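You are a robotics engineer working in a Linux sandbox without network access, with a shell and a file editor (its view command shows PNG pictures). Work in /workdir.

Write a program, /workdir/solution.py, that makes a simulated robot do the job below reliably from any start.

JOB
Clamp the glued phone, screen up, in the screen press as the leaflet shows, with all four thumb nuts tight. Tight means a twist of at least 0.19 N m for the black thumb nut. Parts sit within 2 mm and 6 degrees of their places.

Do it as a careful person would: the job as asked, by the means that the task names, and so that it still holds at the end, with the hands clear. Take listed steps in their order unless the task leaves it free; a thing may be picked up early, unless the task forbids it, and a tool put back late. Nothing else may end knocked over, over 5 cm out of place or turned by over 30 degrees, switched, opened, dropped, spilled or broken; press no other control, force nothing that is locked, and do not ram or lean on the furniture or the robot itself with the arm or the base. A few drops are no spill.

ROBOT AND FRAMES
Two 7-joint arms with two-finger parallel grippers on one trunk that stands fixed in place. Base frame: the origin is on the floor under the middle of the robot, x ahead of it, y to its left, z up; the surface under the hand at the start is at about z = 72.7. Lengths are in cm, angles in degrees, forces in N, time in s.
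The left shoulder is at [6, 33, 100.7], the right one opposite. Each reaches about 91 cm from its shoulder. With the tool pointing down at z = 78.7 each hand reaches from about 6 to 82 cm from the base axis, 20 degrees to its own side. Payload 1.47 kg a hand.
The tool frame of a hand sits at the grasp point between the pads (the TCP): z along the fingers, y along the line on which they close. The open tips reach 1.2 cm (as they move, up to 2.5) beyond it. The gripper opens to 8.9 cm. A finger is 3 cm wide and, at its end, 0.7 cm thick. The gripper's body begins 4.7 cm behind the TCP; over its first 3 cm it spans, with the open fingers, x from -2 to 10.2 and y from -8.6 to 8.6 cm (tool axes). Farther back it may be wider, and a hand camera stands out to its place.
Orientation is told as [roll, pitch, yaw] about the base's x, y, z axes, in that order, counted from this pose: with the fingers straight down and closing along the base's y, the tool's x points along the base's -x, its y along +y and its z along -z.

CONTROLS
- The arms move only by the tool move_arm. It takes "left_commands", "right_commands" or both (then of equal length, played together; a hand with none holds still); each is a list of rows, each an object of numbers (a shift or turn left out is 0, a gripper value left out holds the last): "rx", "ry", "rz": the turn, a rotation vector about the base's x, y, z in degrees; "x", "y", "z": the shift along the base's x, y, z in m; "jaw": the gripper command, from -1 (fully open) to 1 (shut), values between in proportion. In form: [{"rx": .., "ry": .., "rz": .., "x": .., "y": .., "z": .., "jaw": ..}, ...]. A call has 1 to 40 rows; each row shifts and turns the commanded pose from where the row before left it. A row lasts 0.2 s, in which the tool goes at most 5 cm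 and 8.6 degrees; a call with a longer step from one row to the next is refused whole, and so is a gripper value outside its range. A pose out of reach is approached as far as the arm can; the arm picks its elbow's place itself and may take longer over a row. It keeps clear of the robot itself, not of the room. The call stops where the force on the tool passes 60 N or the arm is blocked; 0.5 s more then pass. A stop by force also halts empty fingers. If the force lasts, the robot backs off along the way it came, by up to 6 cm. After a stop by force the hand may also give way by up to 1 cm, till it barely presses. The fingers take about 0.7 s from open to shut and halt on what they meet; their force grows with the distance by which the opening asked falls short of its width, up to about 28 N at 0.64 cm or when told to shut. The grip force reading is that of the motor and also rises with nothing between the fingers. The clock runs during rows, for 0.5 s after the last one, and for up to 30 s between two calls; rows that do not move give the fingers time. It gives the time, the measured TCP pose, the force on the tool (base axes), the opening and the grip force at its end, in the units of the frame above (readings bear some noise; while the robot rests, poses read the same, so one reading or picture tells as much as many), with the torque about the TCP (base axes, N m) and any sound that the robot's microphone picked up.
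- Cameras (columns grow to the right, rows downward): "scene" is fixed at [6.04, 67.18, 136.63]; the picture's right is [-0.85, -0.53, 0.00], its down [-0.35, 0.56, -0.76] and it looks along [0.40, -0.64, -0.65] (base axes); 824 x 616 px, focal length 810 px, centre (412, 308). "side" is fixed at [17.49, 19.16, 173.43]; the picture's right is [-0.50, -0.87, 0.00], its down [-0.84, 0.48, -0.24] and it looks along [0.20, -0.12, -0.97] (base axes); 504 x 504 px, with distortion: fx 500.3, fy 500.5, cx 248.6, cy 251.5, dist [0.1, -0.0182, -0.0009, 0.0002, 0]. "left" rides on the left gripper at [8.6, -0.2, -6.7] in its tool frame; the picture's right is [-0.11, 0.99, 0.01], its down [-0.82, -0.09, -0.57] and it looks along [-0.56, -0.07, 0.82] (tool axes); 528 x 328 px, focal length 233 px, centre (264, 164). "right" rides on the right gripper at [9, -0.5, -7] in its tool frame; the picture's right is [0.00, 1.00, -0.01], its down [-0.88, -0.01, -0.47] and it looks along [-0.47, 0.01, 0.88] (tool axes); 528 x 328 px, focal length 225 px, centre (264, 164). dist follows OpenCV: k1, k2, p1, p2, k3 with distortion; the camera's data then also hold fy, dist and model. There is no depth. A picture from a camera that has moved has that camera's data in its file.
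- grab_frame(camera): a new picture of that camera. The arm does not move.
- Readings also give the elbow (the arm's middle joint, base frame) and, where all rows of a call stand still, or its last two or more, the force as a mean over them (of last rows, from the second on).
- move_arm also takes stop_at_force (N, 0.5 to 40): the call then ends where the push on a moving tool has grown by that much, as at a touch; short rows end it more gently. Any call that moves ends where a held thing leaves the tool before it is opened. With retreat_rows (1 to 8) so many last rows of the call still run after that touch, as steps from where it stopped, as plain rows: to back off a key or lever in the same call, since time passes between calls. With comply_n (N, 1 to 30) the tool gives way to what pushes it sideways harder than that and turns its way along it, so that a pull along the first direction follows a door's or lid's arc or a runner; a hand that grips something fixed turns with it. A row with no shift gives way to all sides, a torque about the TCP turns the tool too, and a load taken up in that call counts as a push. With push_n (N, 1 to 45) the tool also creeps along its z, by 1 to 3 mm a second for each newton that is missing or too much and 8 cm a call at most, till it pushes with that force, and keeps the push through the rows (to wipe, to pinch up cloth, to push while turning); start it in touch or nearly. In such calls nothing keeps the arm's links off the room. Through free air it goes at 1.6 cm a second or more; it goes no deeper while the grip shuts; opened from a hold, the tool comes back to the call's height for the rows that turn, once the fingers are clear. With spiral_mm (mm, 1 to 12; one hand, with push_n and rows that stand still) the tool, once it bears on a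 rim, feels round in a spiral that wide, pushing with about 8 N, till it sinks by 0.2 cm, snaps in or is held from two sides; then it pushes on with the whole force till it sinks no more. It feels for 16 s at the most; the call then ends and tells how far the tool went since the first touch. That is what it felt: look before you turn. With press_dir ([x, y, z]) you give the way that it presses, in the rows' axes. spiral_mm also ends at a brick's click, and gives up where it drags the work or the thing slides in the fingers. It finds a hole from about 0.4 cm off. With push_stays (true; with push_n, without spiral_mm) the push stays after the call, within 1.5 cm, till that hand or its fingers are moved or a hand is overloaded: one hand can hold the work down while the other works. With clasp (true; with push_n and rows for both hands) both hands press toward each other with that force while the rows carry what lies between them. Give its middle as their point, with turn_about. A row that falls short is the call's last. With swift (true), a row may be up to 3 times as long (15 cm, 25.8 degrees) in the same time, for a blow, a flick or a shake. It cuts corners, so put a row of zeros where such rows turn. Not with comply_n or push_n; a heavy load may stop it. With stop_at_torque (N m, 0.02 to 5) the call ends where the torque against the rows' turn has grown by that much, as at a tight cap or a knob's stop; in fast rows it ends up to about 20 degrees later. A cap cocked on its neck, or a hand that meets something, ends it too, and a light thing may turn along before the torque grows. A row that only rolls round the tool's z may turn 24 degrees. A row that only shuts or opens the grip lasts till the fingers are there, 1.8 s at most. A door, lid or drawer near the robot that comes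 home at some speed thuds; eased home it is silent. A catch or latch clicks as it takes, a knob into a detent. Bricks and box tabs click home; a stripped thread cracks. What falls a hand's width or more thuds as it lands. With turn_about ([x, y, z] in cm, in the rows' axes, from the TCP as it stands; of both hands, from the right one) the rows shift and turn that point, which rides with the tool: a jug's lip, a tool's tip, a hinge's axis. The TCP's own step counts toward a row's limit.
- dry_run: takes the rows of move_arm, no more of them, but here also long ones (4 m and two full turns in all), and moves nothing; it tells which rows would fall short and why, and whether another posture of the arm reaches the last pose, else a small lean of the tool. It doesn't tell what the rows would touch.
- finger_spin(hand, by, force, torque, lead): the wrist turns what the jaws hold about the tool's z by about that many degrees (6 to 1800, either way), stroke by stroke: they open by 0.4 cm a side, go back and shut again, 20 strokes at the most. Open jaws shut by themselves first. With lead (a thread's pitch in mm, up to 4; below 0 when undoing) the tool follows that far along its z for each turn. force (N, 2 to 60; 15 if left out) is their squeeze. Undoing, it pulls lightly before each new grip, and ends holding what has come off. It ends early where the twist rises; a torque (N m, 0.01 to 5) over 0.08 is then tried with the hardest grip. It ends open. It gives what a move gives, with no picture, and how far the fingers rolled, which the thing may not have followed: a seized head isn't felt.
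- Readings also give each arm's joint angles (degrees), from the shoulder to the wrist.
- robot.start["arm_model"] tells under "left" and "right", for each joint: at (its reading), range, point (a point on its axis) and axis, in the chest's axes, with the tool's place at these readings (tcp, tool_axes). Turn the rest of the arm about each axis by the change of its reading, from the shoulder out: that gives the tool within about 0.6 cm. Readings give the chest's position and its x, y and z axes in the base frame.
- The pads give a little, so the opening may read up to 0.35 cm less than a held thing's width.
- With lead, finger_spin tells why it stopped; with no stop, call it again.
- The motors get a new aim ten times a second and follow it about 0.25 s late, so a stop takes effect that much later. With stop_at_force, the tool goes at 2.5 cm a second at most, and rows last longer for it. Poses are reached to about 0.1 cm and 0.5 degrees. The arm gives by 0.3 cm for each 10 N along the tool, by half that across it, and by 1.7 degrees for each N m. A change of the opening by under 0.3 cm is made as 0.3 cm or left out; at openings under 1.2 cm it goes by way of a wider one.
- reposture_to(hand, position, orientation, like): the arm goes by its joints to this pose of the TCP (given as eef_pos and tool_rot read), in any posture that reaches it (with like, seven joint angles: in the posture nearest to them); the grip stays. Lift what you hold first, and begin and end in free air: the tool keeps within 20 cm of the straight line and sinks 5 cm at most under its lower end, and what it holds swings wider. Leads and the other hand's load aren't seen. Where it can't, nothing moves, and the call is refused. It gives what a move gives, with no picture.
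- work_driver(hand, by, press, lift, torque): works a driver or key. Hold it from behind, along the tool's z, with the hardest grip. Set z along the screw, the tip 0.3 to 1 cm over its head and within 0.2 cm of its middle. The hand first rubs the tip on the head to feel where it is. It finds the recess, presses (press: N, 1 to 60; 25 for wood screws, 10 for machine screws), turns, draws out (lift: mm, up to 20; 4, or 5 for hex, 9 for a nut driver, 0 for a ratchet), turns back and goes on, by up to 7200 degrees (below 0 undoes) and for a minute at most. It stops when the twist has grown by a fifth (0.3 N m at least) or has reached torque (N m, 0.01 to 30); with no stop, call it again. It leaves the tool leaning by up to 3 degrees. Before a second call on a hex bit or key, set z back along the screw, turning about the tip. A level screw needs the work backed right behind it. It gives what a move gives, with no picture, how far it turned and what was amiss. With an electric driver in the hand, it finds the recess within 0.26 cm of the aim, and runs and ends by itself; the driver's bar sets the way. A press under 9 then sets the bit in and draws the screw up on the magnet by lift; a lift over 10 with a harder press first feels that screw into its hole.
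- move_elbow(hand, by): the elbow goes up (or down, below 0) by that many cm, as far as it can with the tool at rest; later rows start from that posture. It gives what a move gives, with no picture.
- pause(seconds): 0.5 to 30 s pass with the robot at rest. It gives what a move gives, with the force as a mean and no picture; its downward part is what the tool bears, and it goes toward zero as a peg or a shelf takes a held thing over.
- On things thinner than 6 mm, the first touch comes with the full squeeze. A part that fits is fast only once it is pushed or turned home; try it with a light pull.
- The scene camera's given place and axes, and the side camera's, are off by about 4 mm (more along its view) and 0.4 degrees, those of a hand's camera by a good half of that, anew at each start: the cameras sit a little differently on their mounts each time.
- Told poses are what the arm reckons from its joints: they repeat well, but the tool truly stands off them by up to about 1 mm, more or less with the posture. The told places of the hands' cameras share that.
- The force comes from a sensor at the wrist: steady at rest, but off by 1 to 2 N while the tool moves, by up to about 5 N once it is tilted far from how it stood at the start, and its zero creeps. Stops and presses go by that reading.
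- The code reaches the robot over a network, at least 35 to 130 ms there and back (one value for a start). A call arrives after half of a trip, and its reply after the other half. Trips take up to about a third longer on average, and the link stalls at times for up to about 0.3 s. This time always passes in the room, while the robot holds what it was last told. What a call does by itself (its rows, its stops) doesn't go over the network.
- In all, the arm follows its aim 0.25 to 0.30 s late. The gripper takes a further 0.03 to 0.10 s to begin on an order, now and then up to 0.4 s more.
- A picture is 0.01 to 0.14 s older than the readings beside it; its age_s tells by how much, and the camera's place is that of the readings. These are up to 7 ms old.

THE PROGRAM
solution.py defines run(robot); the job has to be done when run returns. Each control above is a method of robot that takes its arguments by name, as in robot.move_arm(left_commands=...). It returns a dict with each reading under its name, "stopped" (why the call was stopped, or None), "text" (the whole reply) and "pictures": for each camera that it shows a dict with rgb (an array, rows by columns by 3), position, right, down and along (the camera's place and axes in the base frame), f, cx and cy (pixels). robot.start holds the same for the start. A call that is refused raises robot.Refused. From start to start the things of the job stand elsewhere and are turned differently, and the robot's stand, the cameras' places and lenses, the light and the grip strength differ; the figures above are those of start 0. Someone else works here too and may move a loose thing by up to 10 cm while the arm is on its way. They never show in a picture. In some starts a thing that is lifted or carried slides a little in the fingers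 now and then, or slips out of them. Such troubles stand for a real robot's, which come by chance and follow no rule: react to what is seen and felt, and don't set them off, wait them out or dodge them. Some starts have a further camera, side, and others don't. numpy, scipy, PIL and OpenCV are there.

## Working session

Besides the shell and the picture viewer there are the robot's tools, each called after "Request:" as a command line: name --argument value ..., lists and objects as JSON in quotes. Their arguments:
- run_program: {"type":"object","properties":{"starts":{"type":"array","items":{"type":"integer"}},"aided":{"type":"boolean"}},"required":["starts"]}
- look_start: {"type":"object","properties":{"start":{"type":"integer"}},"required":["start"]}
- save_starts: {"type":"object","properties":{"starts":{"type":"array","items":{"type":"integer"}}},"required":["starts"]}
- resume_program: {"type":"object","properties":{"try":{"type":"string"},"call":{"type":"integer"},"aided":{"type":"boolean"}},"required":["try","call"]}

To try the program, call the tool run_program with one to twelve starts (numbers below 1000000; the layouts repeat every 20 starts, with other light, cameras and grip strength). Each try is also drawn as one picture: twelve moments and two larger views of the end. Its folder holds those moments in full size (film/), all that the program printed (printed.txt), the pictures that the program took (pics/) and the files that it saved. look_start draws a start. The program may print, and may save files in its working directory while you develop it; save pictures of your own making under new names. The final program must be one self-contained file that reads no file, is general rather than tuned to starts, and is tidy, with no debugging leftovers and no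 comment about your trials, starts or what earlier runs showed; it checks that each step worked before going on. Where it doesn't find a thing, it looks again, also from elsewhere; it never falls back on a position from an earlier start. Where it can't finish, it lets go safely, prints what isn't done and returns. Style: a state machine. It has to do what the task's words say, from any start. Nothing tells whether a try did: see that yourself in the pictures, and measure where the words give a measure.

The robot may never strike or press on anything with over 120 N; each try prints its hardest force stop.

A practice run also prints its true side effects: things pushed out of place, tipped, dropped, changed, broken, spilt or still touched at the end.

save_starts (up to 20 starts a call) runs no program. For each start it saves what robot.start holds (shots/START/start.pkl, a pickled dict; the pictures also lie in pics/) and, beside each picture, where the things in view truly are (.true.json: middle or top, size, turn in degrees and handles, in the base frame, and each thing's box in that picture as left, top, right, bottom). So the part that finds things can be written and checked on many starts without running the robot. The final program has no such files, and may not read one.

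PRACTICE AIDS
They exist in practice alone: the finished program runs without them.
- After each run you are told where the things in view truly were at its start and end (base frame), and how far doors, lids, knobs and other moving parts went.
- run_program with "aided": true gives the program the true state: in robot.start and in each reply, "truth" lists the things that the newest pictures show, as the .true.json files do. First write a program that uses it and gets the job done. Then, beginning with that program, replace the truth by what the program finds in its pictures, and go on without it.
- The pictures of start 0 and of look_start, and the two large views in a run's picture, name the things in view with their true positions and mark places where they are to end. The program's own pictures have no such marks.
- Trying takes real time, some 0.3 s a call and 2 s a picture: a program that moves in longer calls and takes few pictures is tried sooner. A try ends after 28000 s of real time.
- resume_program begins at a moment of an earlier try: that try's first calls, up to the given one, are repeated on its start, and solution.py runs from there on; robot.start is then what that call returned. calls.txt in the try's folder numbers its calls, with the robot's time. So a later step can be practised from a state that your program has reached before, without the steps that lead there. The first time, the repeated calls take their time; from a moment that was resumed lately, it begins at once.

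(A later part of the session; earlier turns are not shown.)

View /workdir/tmp/m.png

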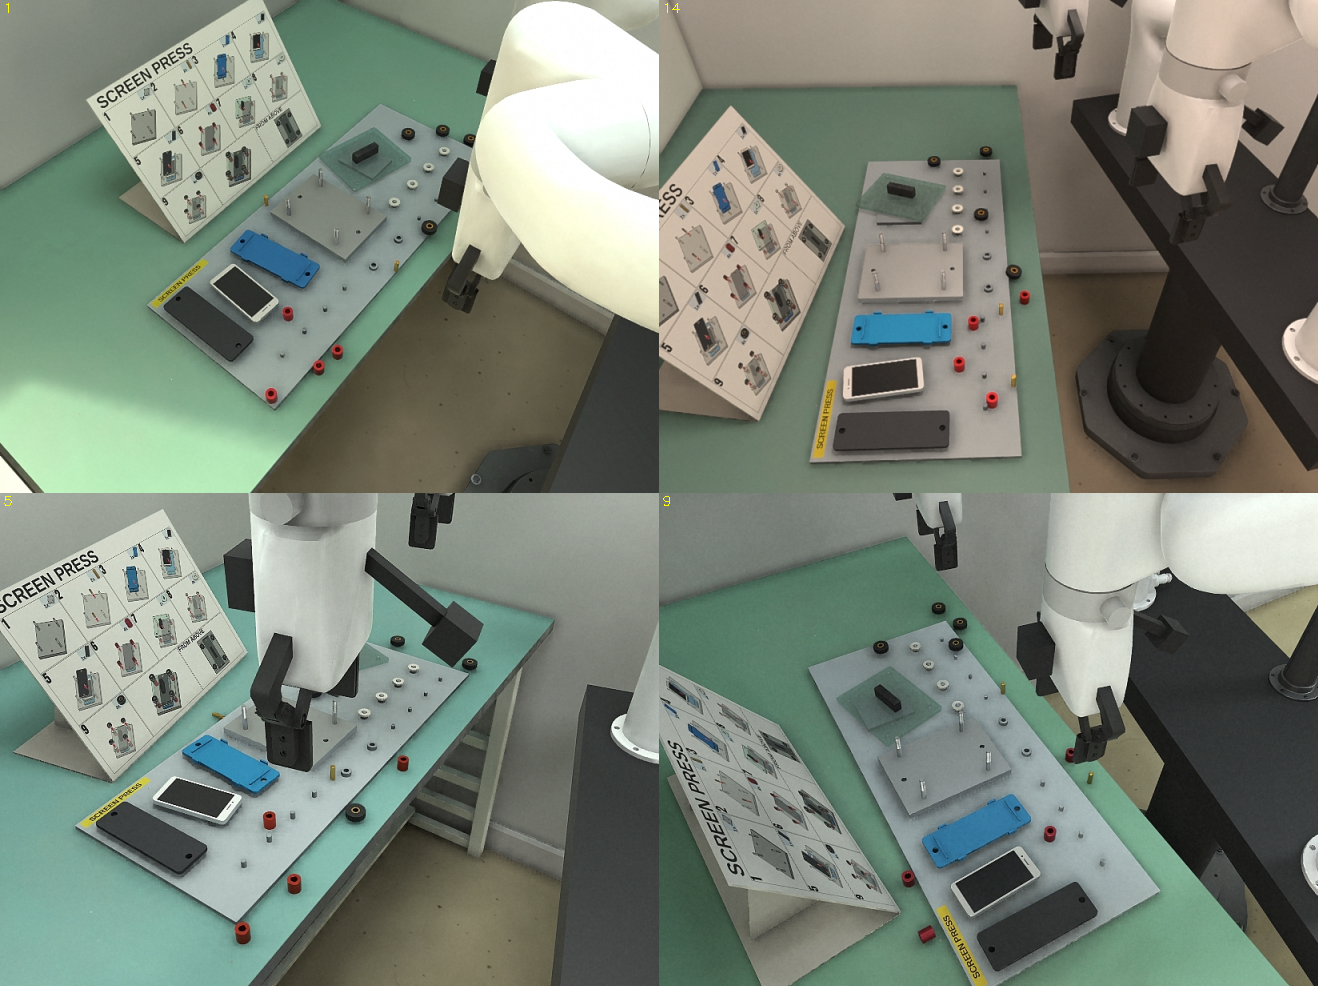

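```bash
cd /workdir && wc -l src/*.py && cat src/p7_job.py
```

```text
  104 src/p1_geometry.py
  255 src/p2_models.py
  264 src/p3_vision.py
  275 src/p4_bench.py
  165 src/p5_arm.py
  235 src/p6_plan.py
  590 src/p7_job.py
 1888 total
# ---------------------------------------------------------------- the job

MAX_SETBACKS = 8  # in a row
MAX_SETBACKS = 4  #DBG
SEATED, TIGHT, TWIST = 0.14, 0.22, 0.28  # N m: a nut has met its washer; is surely tight; the aim


class State(Enum):
    SURVEY = auto()
    GAUGE = auto()
    CHOOSE = auto()
    SEARCH = auto()
    PICK = auto()
    SET_ASIDE = auto()
    INSERT = auto()
    PRESS_HOME = auto()
    STRAIGHTEN = auto()
    TIGHTEN = auto()
    CHECK = auto()
    RECOVER = auto()
    FINISH = auto()
    END = auto()


class Job:
    """A state machine: each state is the method of its name, which gives the next state."""

    def __init__(self, robot):
        self.robot = robot
        self.arms = [Arm(robot, "left"), Arm(robot, "right")]
        self.arm = self.arms[0]  # the one at work; the other rests
        self.bench = self.move = None
        self.held = None  # the pose of the part in the hand, in the tool frame
        self.slack = []  # the nuts on the studs that are yet to be proved tight
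        self.setbacks = 0  # since the last step that worked

    def run(self, state=State.SURVEY):
        while state is not State.END:
            log("STATE", state.name, self.arm.readings.get("t"), time.strftime("%H:%M:%S")); checkpoint(self, state)  #DBG
            try:
                state = getattr(self, state.name.lower())()
            except (Setback, self.robot.Refused, ValueError, cv2.error) as trouble:
                print(f"{state.name.lower()}: {str(trouble)[:100]}")
                log("SETBACK", trouble, "" if isinstance(trouble, Setback) else __import__("traceback").format_exc())  #DBG
                self.setbacks += 1
                state = (State.END if state is State.FINISH else
                         State.RECOVER if self.setbacks < MAX_SETBACKS else State.FINISH)

    # ------------------------------------------------------------ means

    def aloft(self, pose):
        """The pose, raised till hand and part pass over the studs."""
        height = 15.0 if self.held is not None and self.move.part.kind == "pad" else 10.5
        return shifted(Z * max(0, self.bench.kit[2, 3] + height - pose[2, 3])) @ pose

    def route(self, arm, start, goal):
        """Poses from the start to above the goal, over the kit and clear of the leaflet."""
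        for back in (0, 7, 14):
            stops = [start, self.aloft(start), self.aloft(goal)]
            if back:
                stops[2:2] = [shifted(-X * back) @ stop for stop in stops[1:]]
            poses = [pose for a, b in zip(stops, stops[1:]) for pose in arm.between(a, b)]
            gaps = [gap_to(HAND_BOXES, carry(inverse(pose), self.bench.leaflet)) for pose in poses]
            if min(gaps) > min(2.0, gaps[0] - 0.1, gaps[-1] - 0.1):
                break
        return poses

    def travel(self, goal, width=None):
        stopped = self.arm.follow(self.route(self.arm, self.arm.pose, goal), width)
        self.arrive(self.aloft(goal), stopped)

    def approach(self, goal, width=None):
        """Go straight to a pose among the things, with nothing to be touched on the way."""
        self.arrive(goal, self.arm.go(goal, width, step=0.4, stop_at_force=5))

    def arrive(self, goal, stopped):
        pose = self.arm.pose
        if stopped or distance(pose, goal) > 0.6 or np.linalg.norm(turn_between(pose, goal)) > 3:
            log("short", place_of(pose), place_of(goal), turn_between(pose, goal), self.arm.read("joint angles"))  #DBG
            raise Setback(stopped or "the hand fell short")

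    def use(self, arm):
        if arm is not self.arm:
            self.travel(self.arm.home)
            self.arm = arm

    def look(self):
        return self.bench.balance(self.arm.look())

    def overview(self, arm, offset=0.0):
        """Pictures of this arm's half of the bench, from above."""
        self.use(arm)
        views = []
        for x, y in ((-7, 6), (-7, 28), (8, 26), (8, 4)):
            camera = place_of(self.bench.at(x + offset, (y + offset) * arm.side, 27))
            camera[1] = arm.side * max(arm.side * camera[1], -12)
            poses = [tool_pose(camera + X * dx, yaw, lean) @ shifted([-9, 0, 7]) for dx in (0, 4, -4, 8, -8)
                     for lean in (22, 12, 32, 0) for yaw in (180, 180 - 35 * arm.side)]
            pose = next((pose for pose in poses if Planner.strain(arm, pose) < 2.0), None)
            if pose is not None:
                self.travel(pose, FULL_OPEN)
                views.append(self.look())
        return views

    def sight_press(self, view, near, part):
        """Find the press anew behind a part, the most exactly about a place; tells if it's seen."""
        bench = self.bench
        view = copy.copy(view)
        view.covers = view.covers + [(bench.shapes[p.kind], p.pose, 0.05) for p in bench.fitted + bench.loose]
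        view.covers.append((bench.shapes[part.kind], part.pose, 0.15))
        for doubt, enough in ((1, 0.7), (3, 0.5)):
            found = fit(bench.press, bench.base, [view], np.array([0.25, 0.25, 0]) * doubt,
                        (0.15, 0.15, 0.8 * doubt), pivot=place_of(near))
            log("press", carry(found.pose @ inverse(bench.base), place_of(near)) - place_of(near), turn_between(bench.base, found.pose), found.score, round(found.length))  #DBG
            if found.score > enough:
                spot = carry(inverse(bench.base), place_of(near))
                bench.move_press(level(carry(found.pose, spot), yaw_of(found.pose)) @ shifted(-spot))
                return True
        return False

    def sight_held(self, view):
        """Measure how the part sits in the fingers, where it may have slid."""
        tool, kind = self.arm.pose, self.move.part.kind
        shape, guess = self.bench.shapes[kind], tool @ self.held
        if not self.has(kind):
            raise Setback(f"the {kind} has left the fingers")
        if kind == "pad":
            return self.sight_pad(view)
        if kind == "mould":  # it gives in the grip
            shape = shape.scaled([1, self.arm.width / (WIDTHS[kind] * self.bench.scale), 1])
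        still, slid = (fit(shape, guess, [view], shift, swing, kind, 0.005, tool[:3, :3], carry(tool, Z * 2))
                       for shift, swing in ((0.04, 0.4), ((0.5, 0.04, 0.4), (0.5, 6, 0.7))))
        log("held", *[x for f in (still, slid) for x in ((place_of(f.pose) - place_of(guess)) @ tool[:3, :3], turn_between(guess, f.pose) @ tool[:3, :3], f.score)])  #DBG
        if max(still.score, slid.score) < 0.45 and kind not in ROUND:
            raise Setback(f"the {kind} is not seen in the fingers")
        if slid.score > max(still.score + 0.12, 0.6):
            log("SLID")  #DBG
            self.held = inverse(tool) @ slid.pose
        elif kind not in ROUND and still.score > 0.6:
            self.held = inverse(tool) @ still.pose

    def sight_pad(self, view):
        """The pad bends: only the hole in its short end tells how far it has slid."""
        guess, end = self.arm.pose @ self.held, copy.copy(self.bench.shapes["pad"])
        hole = np.sign(self.held[0, 0]) * HOLES[0][0] * self.bench.scale * X
        end.edges = end.edges[np.abs(end.edges[:, 0] - hole[0]) < 1.2]
        found = fit(end, shifted(-Z * 0.3) @ guess, [view], (0.4, 0.05, 0.4), (0, 8, 0.3), "pad",
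                    axes=guess[:3, :3], pivot=carry(guess, hole))
        slid = (carry(inverse(guess) @ found.pose, hole) - hole)[0]
        log("pad end", carry(inverse(guess) @ found.pose, hole) - hole, turn_between(guess, found.pose) @ guess[:3, :3], found.score)  #DBG
        if found.score < 0.6:
            raise Setback("the pad is not seen in the fingers")
        if abs(slid) > 0.3:
            self.held = self.held @ shifted(X * slid)

    def tool_for(self, goal):
        """The tool's pose that brings the held part to a pose."""
        part = self.arm.pose @ self.held
        turn = (swing_between(part[:3, 2], goal[:3, 2]) if self.move.part.kind in ROUND
                else turn_between(part, goal))
        return shifted(place_of(goal) - place_of(part)) @ turned(turn, place_of(part)) @ self.arm.pose

    def line_up(self, goal, height):
        """Bring the held part so high above its goal; gives the tool's pose for the goal."""
        bench, arm = self.bench, self.arm
        on_press = inverse(bench.base) @ goal
        for _ in range(4):
            view = self.look()
            self.sight_held(view)
            if distance(goal, bench.base) < 10:
                if not self.sight_press(view, goal, Part(self.move.part.kind, arm.pose @ self.held)):
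                    raise Setback("the press is not where it was seen")
                goal = bench.base @ on_press
            tool = self.tool_for(goal)
            if np.linalg.norm(turn_between(tool, self.move.place)) > 20:
                raise Setback(f"the {self.move.part.kind} has turned in the fingers")
            above = shifted(Z * height) @ tool
            if distance(above, arm.pose) < 0.4 and np.linalg.norm(turn_between(above, arm.pose)) < 2:
                break
            self.approach(shifted(Z * max(0, arm.pose[2, 3] - above[2, 3] - 1)) @ above)
            self.approach(above)
        return tool

    def hover(self, tool):
        """Each move ends a little off: repeat till the part is exactly over its goal."""
        arm = self.arm
        leeway = [0.6, 0.6, 5 if self.move.part.kind in ROUND else 0.15]
        for _ in range(8):
            if (np.abs(turn_between(arm.pose, tool)) < leeway).all():
                break
            self.approach(shifted(Z * 0.3) @ tool @ turned(Z * 1.5))
            self.approach(tool)
        aim = place_of(tool @ self.held)
        for height in (0, 0.25) * 4:
            self.approach(shifted(aim + Z * height - place_of(arm.pose @ self.held)) @ arm.pose)
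            if np.linalg.norm((aim - place_of(arm.pose @ self.held))[:2]) < 0.03:
                break

    def drape(self, tool):
        """Lay the pad's long, hanging end down beyond its dowel and draw it over that."""
        back = -np.sign(self.held[0, 0]) * (tool @ self.held)[:3, 0]
        self.hover(shifted(Z * 5.5) @ tool)
        for out, up in ((3.2, 5.5), (3.0, 1.4), (0.3, 1.0)):
            self.approach(shifted(place_of(tool) + back * out + Z * up - place_of(self.arm.pose)) @ self.arm.pose)

    def touch(self, point, force):
        """Feel for a point with shut fingertips; gives how far above it they met something."""
        arm, tool = Planner(self.bench, self.arms, "dowel").touch(point, self.arm)
        self.use(arm)
        if distance(arm.pose, tool) > 2 or arm.width > 0.2:
            self.travel(tool)
            arm.set_width(0)
        self.approach(shifted(Z * 1.3) @ tool)
        if not arm.feel(shifted(-Z * 1.3) @ tool, force, 0.08):
            raise Setback("the fingertips met nothing")
        log("touch", arm.name, place_of(arm.pose) - place_of(tool), tool_yaw(tool), np.degrees(np.arcsin(tool[2, 0])))  #DBG
        return arm.pose[2, 3] - tool[2, 3]

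    def grip(self, kind):
        """Shut the fingers on a part; tells whether they have it."""
        self.arm.set_width(WIDTHS[kind] * self.bench.scale - (0.6 if kind in SOFT else 0.8))
        return self.has(kind)

    def has(self, kind):
        """Whether the opening suits a held part; soft ones give so much that it takes a look too."""
        return -0.25 < WIDTHS[kind] * self.bench.scale - self.arm.width < (0.75 if kind in SOFT else 0.4)

    def release(self, kind):
        self.arm.set_width(WIDTHS[kind] * self.bench.scale + PLAY - 0.3)
        self.held = None

    def put_down(self, tool):
        """Lower the held part till it rests, at about this pose of the tool, and let go."""
        self.arm.feel(shifted(Z * 0.5) @ tool, 5, 0.4)
        self.arm.feel(shifted(-Z * 0.5) @ tool, 3, 0.06)
        log("put down", place_of(self.arm.pose) - place_of(tool))  #DBG
        self.release(self.move.part.kind)

    def rise(self):
        """Draw the hand straight up; tells whether it came free."""
        return not self.arm.feel(self.aloft(self.arm.pose), 12, 0.5)

    def empty_hand(self):
        """Put a held part back, or leave it where it sticks, and get the hand clear."""
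        arm, move = self.arm, self.move
        if self.held is not None and self.has(move.part.kind) and self.rise():
            arm.follow(self.route(arm, arm.pose, move.pick))
            self.put_down(shifted(Z * (move.pick[2, 3] - arm.pose[2, 3])) @ arm.pose)
        else:
            arm.set_width(arm.width + 1.0)
        self.held = None
        self.rise()

    def sweep(self, angle, axis, fast, then=(), **options):
        """Turn the hand clockwise round a stud, and go on; gives why it was stopped, or None."""
        start = self.arm.pose
        if fast and start[2, 2] < -0.999:  # a mere roll may go in long steps
            poses = [start @ turned(Z * angle * s) for s in spread(0, 1, 22.6 / (abs(angle) + 0.1))]
        else:
            poses = [shifted(-Z * PITCH * angle * s / 360) @ turned(-Z * angle * s, axis) @ start
                     for s in spread(0, 1, 7.6 / (abs(angle) + 0.1))]
        return self.arm.follow(poses[1:] + list(then), **options)

    def wring(self, axis, zero):
        """Turn the gripped nut bit by bit, up to the full twist; gives the most that it bore."""
        arm, start, twists = self.arm, self.arm.pose, [0.0]
        while twists[-1] < TWIST and turn_between(arm.pose, start)[2] < 44 and len(twists) < 25:
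            arm.follow([turned(-Z * np.clip(25 * (TWIST - twists[-1]), 2, 5), axis) @ arm.pose])
            twists.append(arm.twist_about(axis) - zero)
            if "crack" in arm.readings["text"]: log("CRACK")  #DBG
        log("wring", turn_between(start, arm.pose)[2], np.array(twists[1:]), arm.read("force"))  #DBG
        return max(twists)

    def shows(self, part, height=0.0, leeway=0.25):
        """Whether a picture, from here or else from aside, shows a part so high over its seat."""
        bench, kind, start = self.bench, part.kind, self.arm.pose
        if np.linalg.norm((start - part.pose)[:2, 3]) > 4:
            arm, start = Planner(bench, self.arms, kind).touch(place_of(part.pose) + 5 * Z, self.arm)
            self.use(arm)
        for way in (0 * X, -4 * X + 3 * Y, -4 * X - 3 * Y):
            self.travel(shifted(way) @ start)
            if kind not in ROUND:
                self.arm.set_width(FULL_OPEN)
            view = self.look()
            if not self.sight_press(view, part.pose, part):
                continue
            seat = shifted(Z * height) @ bench.seat(kind, part.seat)
            doubt = dict(nut=(0.03, 0.03, 0.3), pad=(0.4, 0.3, 0)).get(kind, (0.2, 0.2, 0))
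            found = fit(bench.shapes[kind], seat, [view], doubt, 1.0, kind)
< truncated lines 299-304 >
...------------------ states

    def survey(self):
        """Calibrate the cameras, and find the kit, the leaflet and the table."""
        for arm in self.arms:
            way = place_of(arm.home) - 7 * arm.side * Y - place_of(arm.pose)
            arm.follow([shifted(way * s) @ arm.pose for s in spread(0, 1, 4 / (1 + np.linalg.norm(way)))[1:]])
        for arm in self.arms:
            arm.unwind()
        views = []
        for arm in self.arms:
            shots = []
            for x, y, lean, width in ((56, 26, 25, FULL_OPEN), (58, 8, 30, 1.2), (50, 2, 15, 4.0), (46, 16, 10, 6.5)):
                arm.go(tool_pose([x, y * arm.side, 103], 180, lean), width)
                shots.append((arm.picture(), arm.pose, arm.width))
            arm.go(arm.home)
            arm.calibrate(shots)
            views += [arm.view_of(*shot) for shot in shots]
        bench = Bench.find(views)
        if bench is None or not bench.find_leaflet(views[1::4]):
            raise Setback("the press or its leaflet is not to be seen")
        log("bench", place_of(bench.kit), yaw_of(bench.kit), bench.scale)  #DBG
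        bench.find_table([bench.balance(view) for view in views])
        self.bench = bench
        return State.GAUGE

    def gauge(self):
        """Feel how high the press is; close pictures then tell its size."""
        bench = self.bench
        bench.kit = bench.base = shifted(Z * self.touch(place_of(bench.at(-2, 0, 0)), 3)) @ bench.kit
        views = []
        for way in ([0, 0, 7], [-2, 0, 5]):
            self.travel(shifted(way) @ self.arm.pose)
            self.arm.set_width(FULL_OPEN)
            views.append(self.look())
        found = fit(bench.press, bench.kit, views, (0.3, 0.3, 0), (0.2, 0.2, 0.5), stretch=0.02, pivot=place_of(bench.kit))
        if found.score < 0.6:
            raise Setback("the press is not where it was seen")
        bench.kit = bench.base = level(place_of(found.pose), yaw_of(found.pose))
        bench.set_scale(bench.scale * found.scale)
        bench.gauged = True
        log("bench", place_of(bench.kit), yaw_of(bench.kit), bench.scale, found.score)  #DBG
        return State.SEARCH

    def search(self):
        """Look over the whole bench, each time from other places."""
        offset = (0, -4, 4)[self.setbacks % 3]
        arms = sorted(self.arms, key=lambda arm: arm is not self.arm)
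        views = [view for arm in arms for view in self.overview(arm, offset)]
        self.bench.find_press(views)
        self.bench.take_stock(views)
        return State.CHOOSE

    def choose(self):
        """Decide which part goes next, with which hand and grip."""
        kind = self.bench.due
        if self.slack or kind is None:
            return State.TIGHTEN if self.slack else State.FINISH
        planner = Planner(self.bench, self.arms, kind)
        parts = [part for part in self.bench.loose if part.kind == kind]
        for part in parts:
            if self.bench.seat_of(part) is not None:
                self.move = Move(part, seat=self.bench.seat_of(part))
                return State.PRESS_HOME if kind == "dowel" else State.CHECK
        chance = np.random.default_rng(self.setbacks)  # after setbacks, other ways get their turn

        def rank(move):
            return move.cost + 0.3 * (move.arm is not self.arm) + chance.uniform(0, 2 * max(self.setbacks - 1, 0))

        for relays in range(3):
            moves = [move for part in parts for move in planner.moves(part, relays)]
            for move in sorted(moves, key=rank)[:8]:
                self.use(move.arm)
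                poses = (self.route(move.arm, move.arm.pose, move.pick) + [move.pick] * 3
                         + self.route(move.arm, move.pick, move.place) + [move.place])
                if move.arm.can_follow(poses):
                    self.move = move
                    log("MOVE", kind, move.arm.name, move.cost, "relays", relays, self.bench.middle(move.part), "yaw/lean", np.array([tool_yaw(move.pick) % 360, np.degrees(np.arcsin(move.pick[2, 0])), tool_yaw(move.place) % 360, np.degrees(np.arcsin(move.place[2, 0]))]).round(), "seat", move.seat)  #DBG
                    return State.PICK
        raise Setback(f"no {kind} is within reach" if parts else f"no {kind} is to be seen")

    def pick(self):
        """Measure the part from close by, grip it and lift it."""
        arm, bench, move = self.arm, self.bench, self.move
        part, width = move.part, WIDTHS[move.part.kind] * bench.scale
        grasp = move.grip.tool
        part.pose = move.pick @ inverse(grasp)  # the one of its like poses that the grip is made for
        upright = turned(Y * max(0, -np.degrees(np.arcsin(move.pick[2, 0]))))
        self.travel(move.pick @ upright, min(width + 3, FULL_OPEN))
        views = []
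        for doubt, height in ((2.0, 3.0), (0.7, None)):
            views.append(self.look())
            seen = bench.measure(part, bench.blind(part.kind, views), doubt)
            latest = bench.measure(seen, bench.blind(part.kind, views[-1:]), 0.3)
            log("seen", bench.middle(seen) - bench.middle(part), tilt_of(seen.pose), np.array(seen.detail), bench.middle(latest) - bench.middle(seen), latest.quality)  #DBG
            if latest.quality < 0.8 * SURE:
                raise Setback(f"the {part.kind} is not where it was seen")
            part.pose = seen.pose
            if height:
                self.approach(shifted(Z * height) @ part.pose @ grasp @ upright)
        tool = part.pose @ grasp
        self.approach(shifted(Z * 2.5) @ tool, width + PLAY)
        arm.feel(tool, 4, 0.25)
        log("down", place_of(arm.pose) - place_of(tool))  #DBG
        if distance(arm.pose, tool) > 0.3:
            raise Setback(f"something is in the way of the fingers at the {part.kind}")
        if not self.grip(part.kind):
            raise Setback(f"the fingers did not get the {part.kind}")
        log("grip", arm.width - width, arm.read("grip_force"), arm.read("force"))  #DBG
        move.pick = arm.pose
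        miss = inverse(arm.pose) @ tool  # across the pads, the grip has made up for it
        self.held = (shifted(place_of(miss) * [1, 0, 1]) @ turned(Y * turn_between(np.eye(4), miss))
                     @ inverse(grasp))
        bench.loose.remove(part)
        if arm.shift(Z * 1.5, 0.4) or not self.has(part.kind):
            raise Setback(f"the {part.kind} did not come up")
        return State.SET_ASIDE if move.seat is None else State.INSERT

    def set_aside(self):
        """Put the part down where it can be taken with another grip or hand."""
        move = self.move
        self.travel(move.place)
        self.put_down(self.line_up(move.goal, 1.2))
        self.bench.loose.append(Part(move.part.kind, move.goal))
        self.arm.shift(Z * 3)
        return State.CHOOSE

    def insert(self):
        """Lower the part onto its seat; where it meets a rim, feel round for the way in."""
        arm, move = self.arm, self.move
        kind = move.part.kind
        self.travel(move.place)
        depth = self.bench.entry(kind) - move.goal[2, 3]
        tool = self.line_up(move.goal, depth + (5.5 if kind == "pad" else 0.8))
        if kind == "pad":
            self.drape(shifted(Z * depth) @ tool)

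        def height():
            return arm.pose[2, 3] - tool[2, 3]

        def note(n): log(n, place_of(arm.pose @ self.held) - place_of(tool @ self.held), turn_between(tool, arm.pose), "depth", depth, arm.read("force"), arm.readings["t"])  #DBG
        rings = dict(mould=[0.08], plate=[0.08], phone=[0.07, 0.14]).get(kind, [])
        for nudge in np.vstack([0 * X] + [compass(6) * radius for radius in rings]):
            if nudge.any():
                arm.shift(Z * 0.5)
            self.hover(shifted(nudge + Z * (depth + 0.3)) @ tool)
            arm.bear_down(3, 2.0)
            if kind == "dowel" and height() > 0.3:  # it may be a tight fit
                note("first")  #DBG
                arm.bear_down(9, 2.4)
            note("entry")  #DBG
            if height() < depth - 0.2:
                break
            arm.picture()  #DBG
        else:
            arm.bear_down(10, 0.6, spiral_mm=3)
            note("spiral")  #DBG
        enough = dict(dowel=depth - 0.17, nut=THREAD + 0.3).get(kind, 0.25)
        if kind != "dowel" and height() > enough - 0.1:
            arm.bear_down(5, 1.6 + 0.8 * height(), comply_n=2)
            note("sunk")  #DBG
        if kind in ("sleeve", "plate") and height() > 0.2:  # the studs are thicker below the thread
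            arm.bear_down(10, 0.6, spiral_mm=2)
            note("ledge")  #DBG
        if height() > enough:
            arm.picture()  #DBG
            raise Setback(f"the {kind} did not go down")
        self.release(kind)
        arm.shift(Z * 3, 1.0)
        return State.PRESS_HOME if kind in ("dowel", "pad") else State.CHECK

    def press_home(self):
        """Press on a dowel, which may sit tighter than the fingers hold it, or on the pad's ends."""
        bench, kind = self.bench, self.move.part.kind
        for number in [self.move.seat] if kind == "dowel" else range(len(HOLES)):
            top = carry(bench.seat("dowel", number), Z * HEIGHTS["dowel"] * bench.scale)
            height = self.touch(top, 4)
            for enough in (0.06, 0.16, 0.2) if kind == "dowel" else ():
                if height < enough:
                    break
                self.arm.bear_down(45, 5, comply_n=1)
                self.arm.bear_down(1, 2.5, comply_n=1)
                self.arm.shift(Z * 1.2)
                height = self.touch(top, 4)
            if abs(height) > 0.22:
                raise Setback(f"the {kind} is not home")
        return State.STRAIGHTEN if kind == "dowel" else State.CHECK

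    def straighten(self):
        """A tight dowel keeps any lean that it got: pinch it upright from two directions."""
        bench, seat = self.bench, self.move.seat
        dowel = Part("dowel", bench.seat("dowel", seat))
        arm, *tools = Planner(bench, self.arms, "dowel").pinches(dowel, self.arm)
        self.use(arm)
        for grasp in inverse(dowel.pose) @ tools:
            self.travel(dowel.pose @ grasp, WIDTHS["dowel"] + PLAY)
            self.approach(shifted(Z * 3) @ dowel.pose @ grasp)
            self.sight_press(self.look(), dowel.pose, dowel)
            self.approach(bench.seat("dowel", seat) @ grasp)
            if not self.grip("dowel"):
                raise Setback("the dowel is not in its hole")
            log("pinch", round(tool_yaw(arm.pose)), arm.width, arm.read("force"))  #DBG
            self.release("dowel")
            arm.shift(Z * 3, 1.0)
        arm.picture()  #DBG
        return State.CHECK

    def check(self):
        """Count the part as fitted if it is seen in its place; a dowel has been felt there."""
        bench, move = self.bench, self.move
        kind = move.part.kind
        part = Part(kind, bench.seat(kind, move.seat), seat=move.seat)
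        if not (kind == "dowel" or (self.shows(part, THREAD, 0.5) if kind == "nut" else self.shows(part))):
            raise Setback(f"the {kind} is not seen in its place")
        bench.fitted.append(part)
        bench.move_press(bench.base)
        if kind == "nut":  # after the last one, the others are tried once more
            nuts = [other for other in bench.fitted if other.kind == kind]
            self.slack = [part] if bench.due else nuts[::-1]
        self.setbacks = 0
        return State.CHOOSE

    def tighten(self):
        """Run a nut down stroke by stroke, till it stands against the full twist."""
        nut = self.slack[0]
        for arm, stroke in Planner(self.bench, self.arms, "nut").strokes(nut, self.arm):
            self.use(arm)
            if arm.can_follow(self.route(arm, arm.pose, stroke[0]) + stroke):
                break
        else:
            raise Setback("a nut is out of reach")
        self.travel(stroke[0], WIDTHS["nut"] * self.bench.scale + PLAY)
        self.approach(stroke[0])
        angle, seated, passes = NOTCH * (len(stroke) - 1), nut.snug, 0
        drift = np.zeros(3)  # where the stud is felt to be, from where it was seen
        for _ in range(6 + int(1.6 * 360 * THREAD / PITCH / angle)):
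            axis = place_of(nut.pose) + drift
            zero, push = arm.twist_about(axis), -arm.read("force")
            if not self.grip("nut"):
                self.slack.remove(nut)
                self.bench.fitted.remove(nut)
                raise Setback("the nut is not on its stud")
            push += arm.read("force")
            if seated:
                twist = self.wring(axis, zero)
                seated, passes = twist > SEATED, passes + (twist >= TIGHT)
                if twist >= TWIST or passes == 2:  # else the pads slip before that
                    break
            else:
                nut.run += PITCH * angle / 360
                seated = bool(self.sweep(angle, axis, nut.run < 0.96 * THREAD, stop_at_torque=SEATED))
                log("stroke", place_of(arm.pose) - place_of(stroke[-1]), round(tool_yaw(arm.pose) % 360), push, arm.read("force"), drift[:2], arm.readings["t"])  #DBG
            push += arm.read("force")
            self.release("nut")
            drift += GIVE * (push - arm.read("force")) / 2 * [1, 1, 0]
            back = NOTCH * np.argmin([np.linalg.norm(turn_between(arm.pose, tool)) for tool in stroke])
            start = shifted(drift) @ stroke[0]
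            self.arrive(start, self.sweep(-back, axis, True, [start]))
        else:
            raise Setback("the nut does not get tight")
        self.release("nut")
        arm.shift(Z * 2, 1.0)
        if not (nut.snug or self.shows(nut)):
            raise Setback("the nut is not down on its washer")
        nut.snug = True
        self.slack.remove(nut)
        self.setbacks = 0
        return State.CHOOSE

    def recover(self):
        """Try once more with a part that is still held; else empty the hand and look again."""
        if self.bench is None:
            return State.SURVEY
        if (self.held is not None and self.move.seat is not None and self.setbacks % 2
                and self.has(self.move.part.kind) and self.rise()):
            return State.INSERT
        self.empty_hand()
        return State.SEARCH if self.bench.gauged else State.SURVEY

    def finish(self):
        """Tell what is left undone, and take the hands away."""
        if self.bench is None:
            print("Not done: the press was not found, so nothing is fitted.")
            return State.END
        undone = [f"{len(seats)} x {kind} to fit" for kind in ORDER if (seats := self.bench.free_seats(kind))]
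        undone += [f"{len(self.slack)} x nut to prove tight"] * bool(self.slack)
        print(f"Not done: {', '.join(undone)}." if undone else "The phone is clamped.")
        self.empty_hand()
        self.travel(self.arm.home)
        return State.END


def run(robot):
    robot = Counted(robot)  #DBG
    if RESUME: return resume(robot)  #DBG
    Job(robot).run()
```

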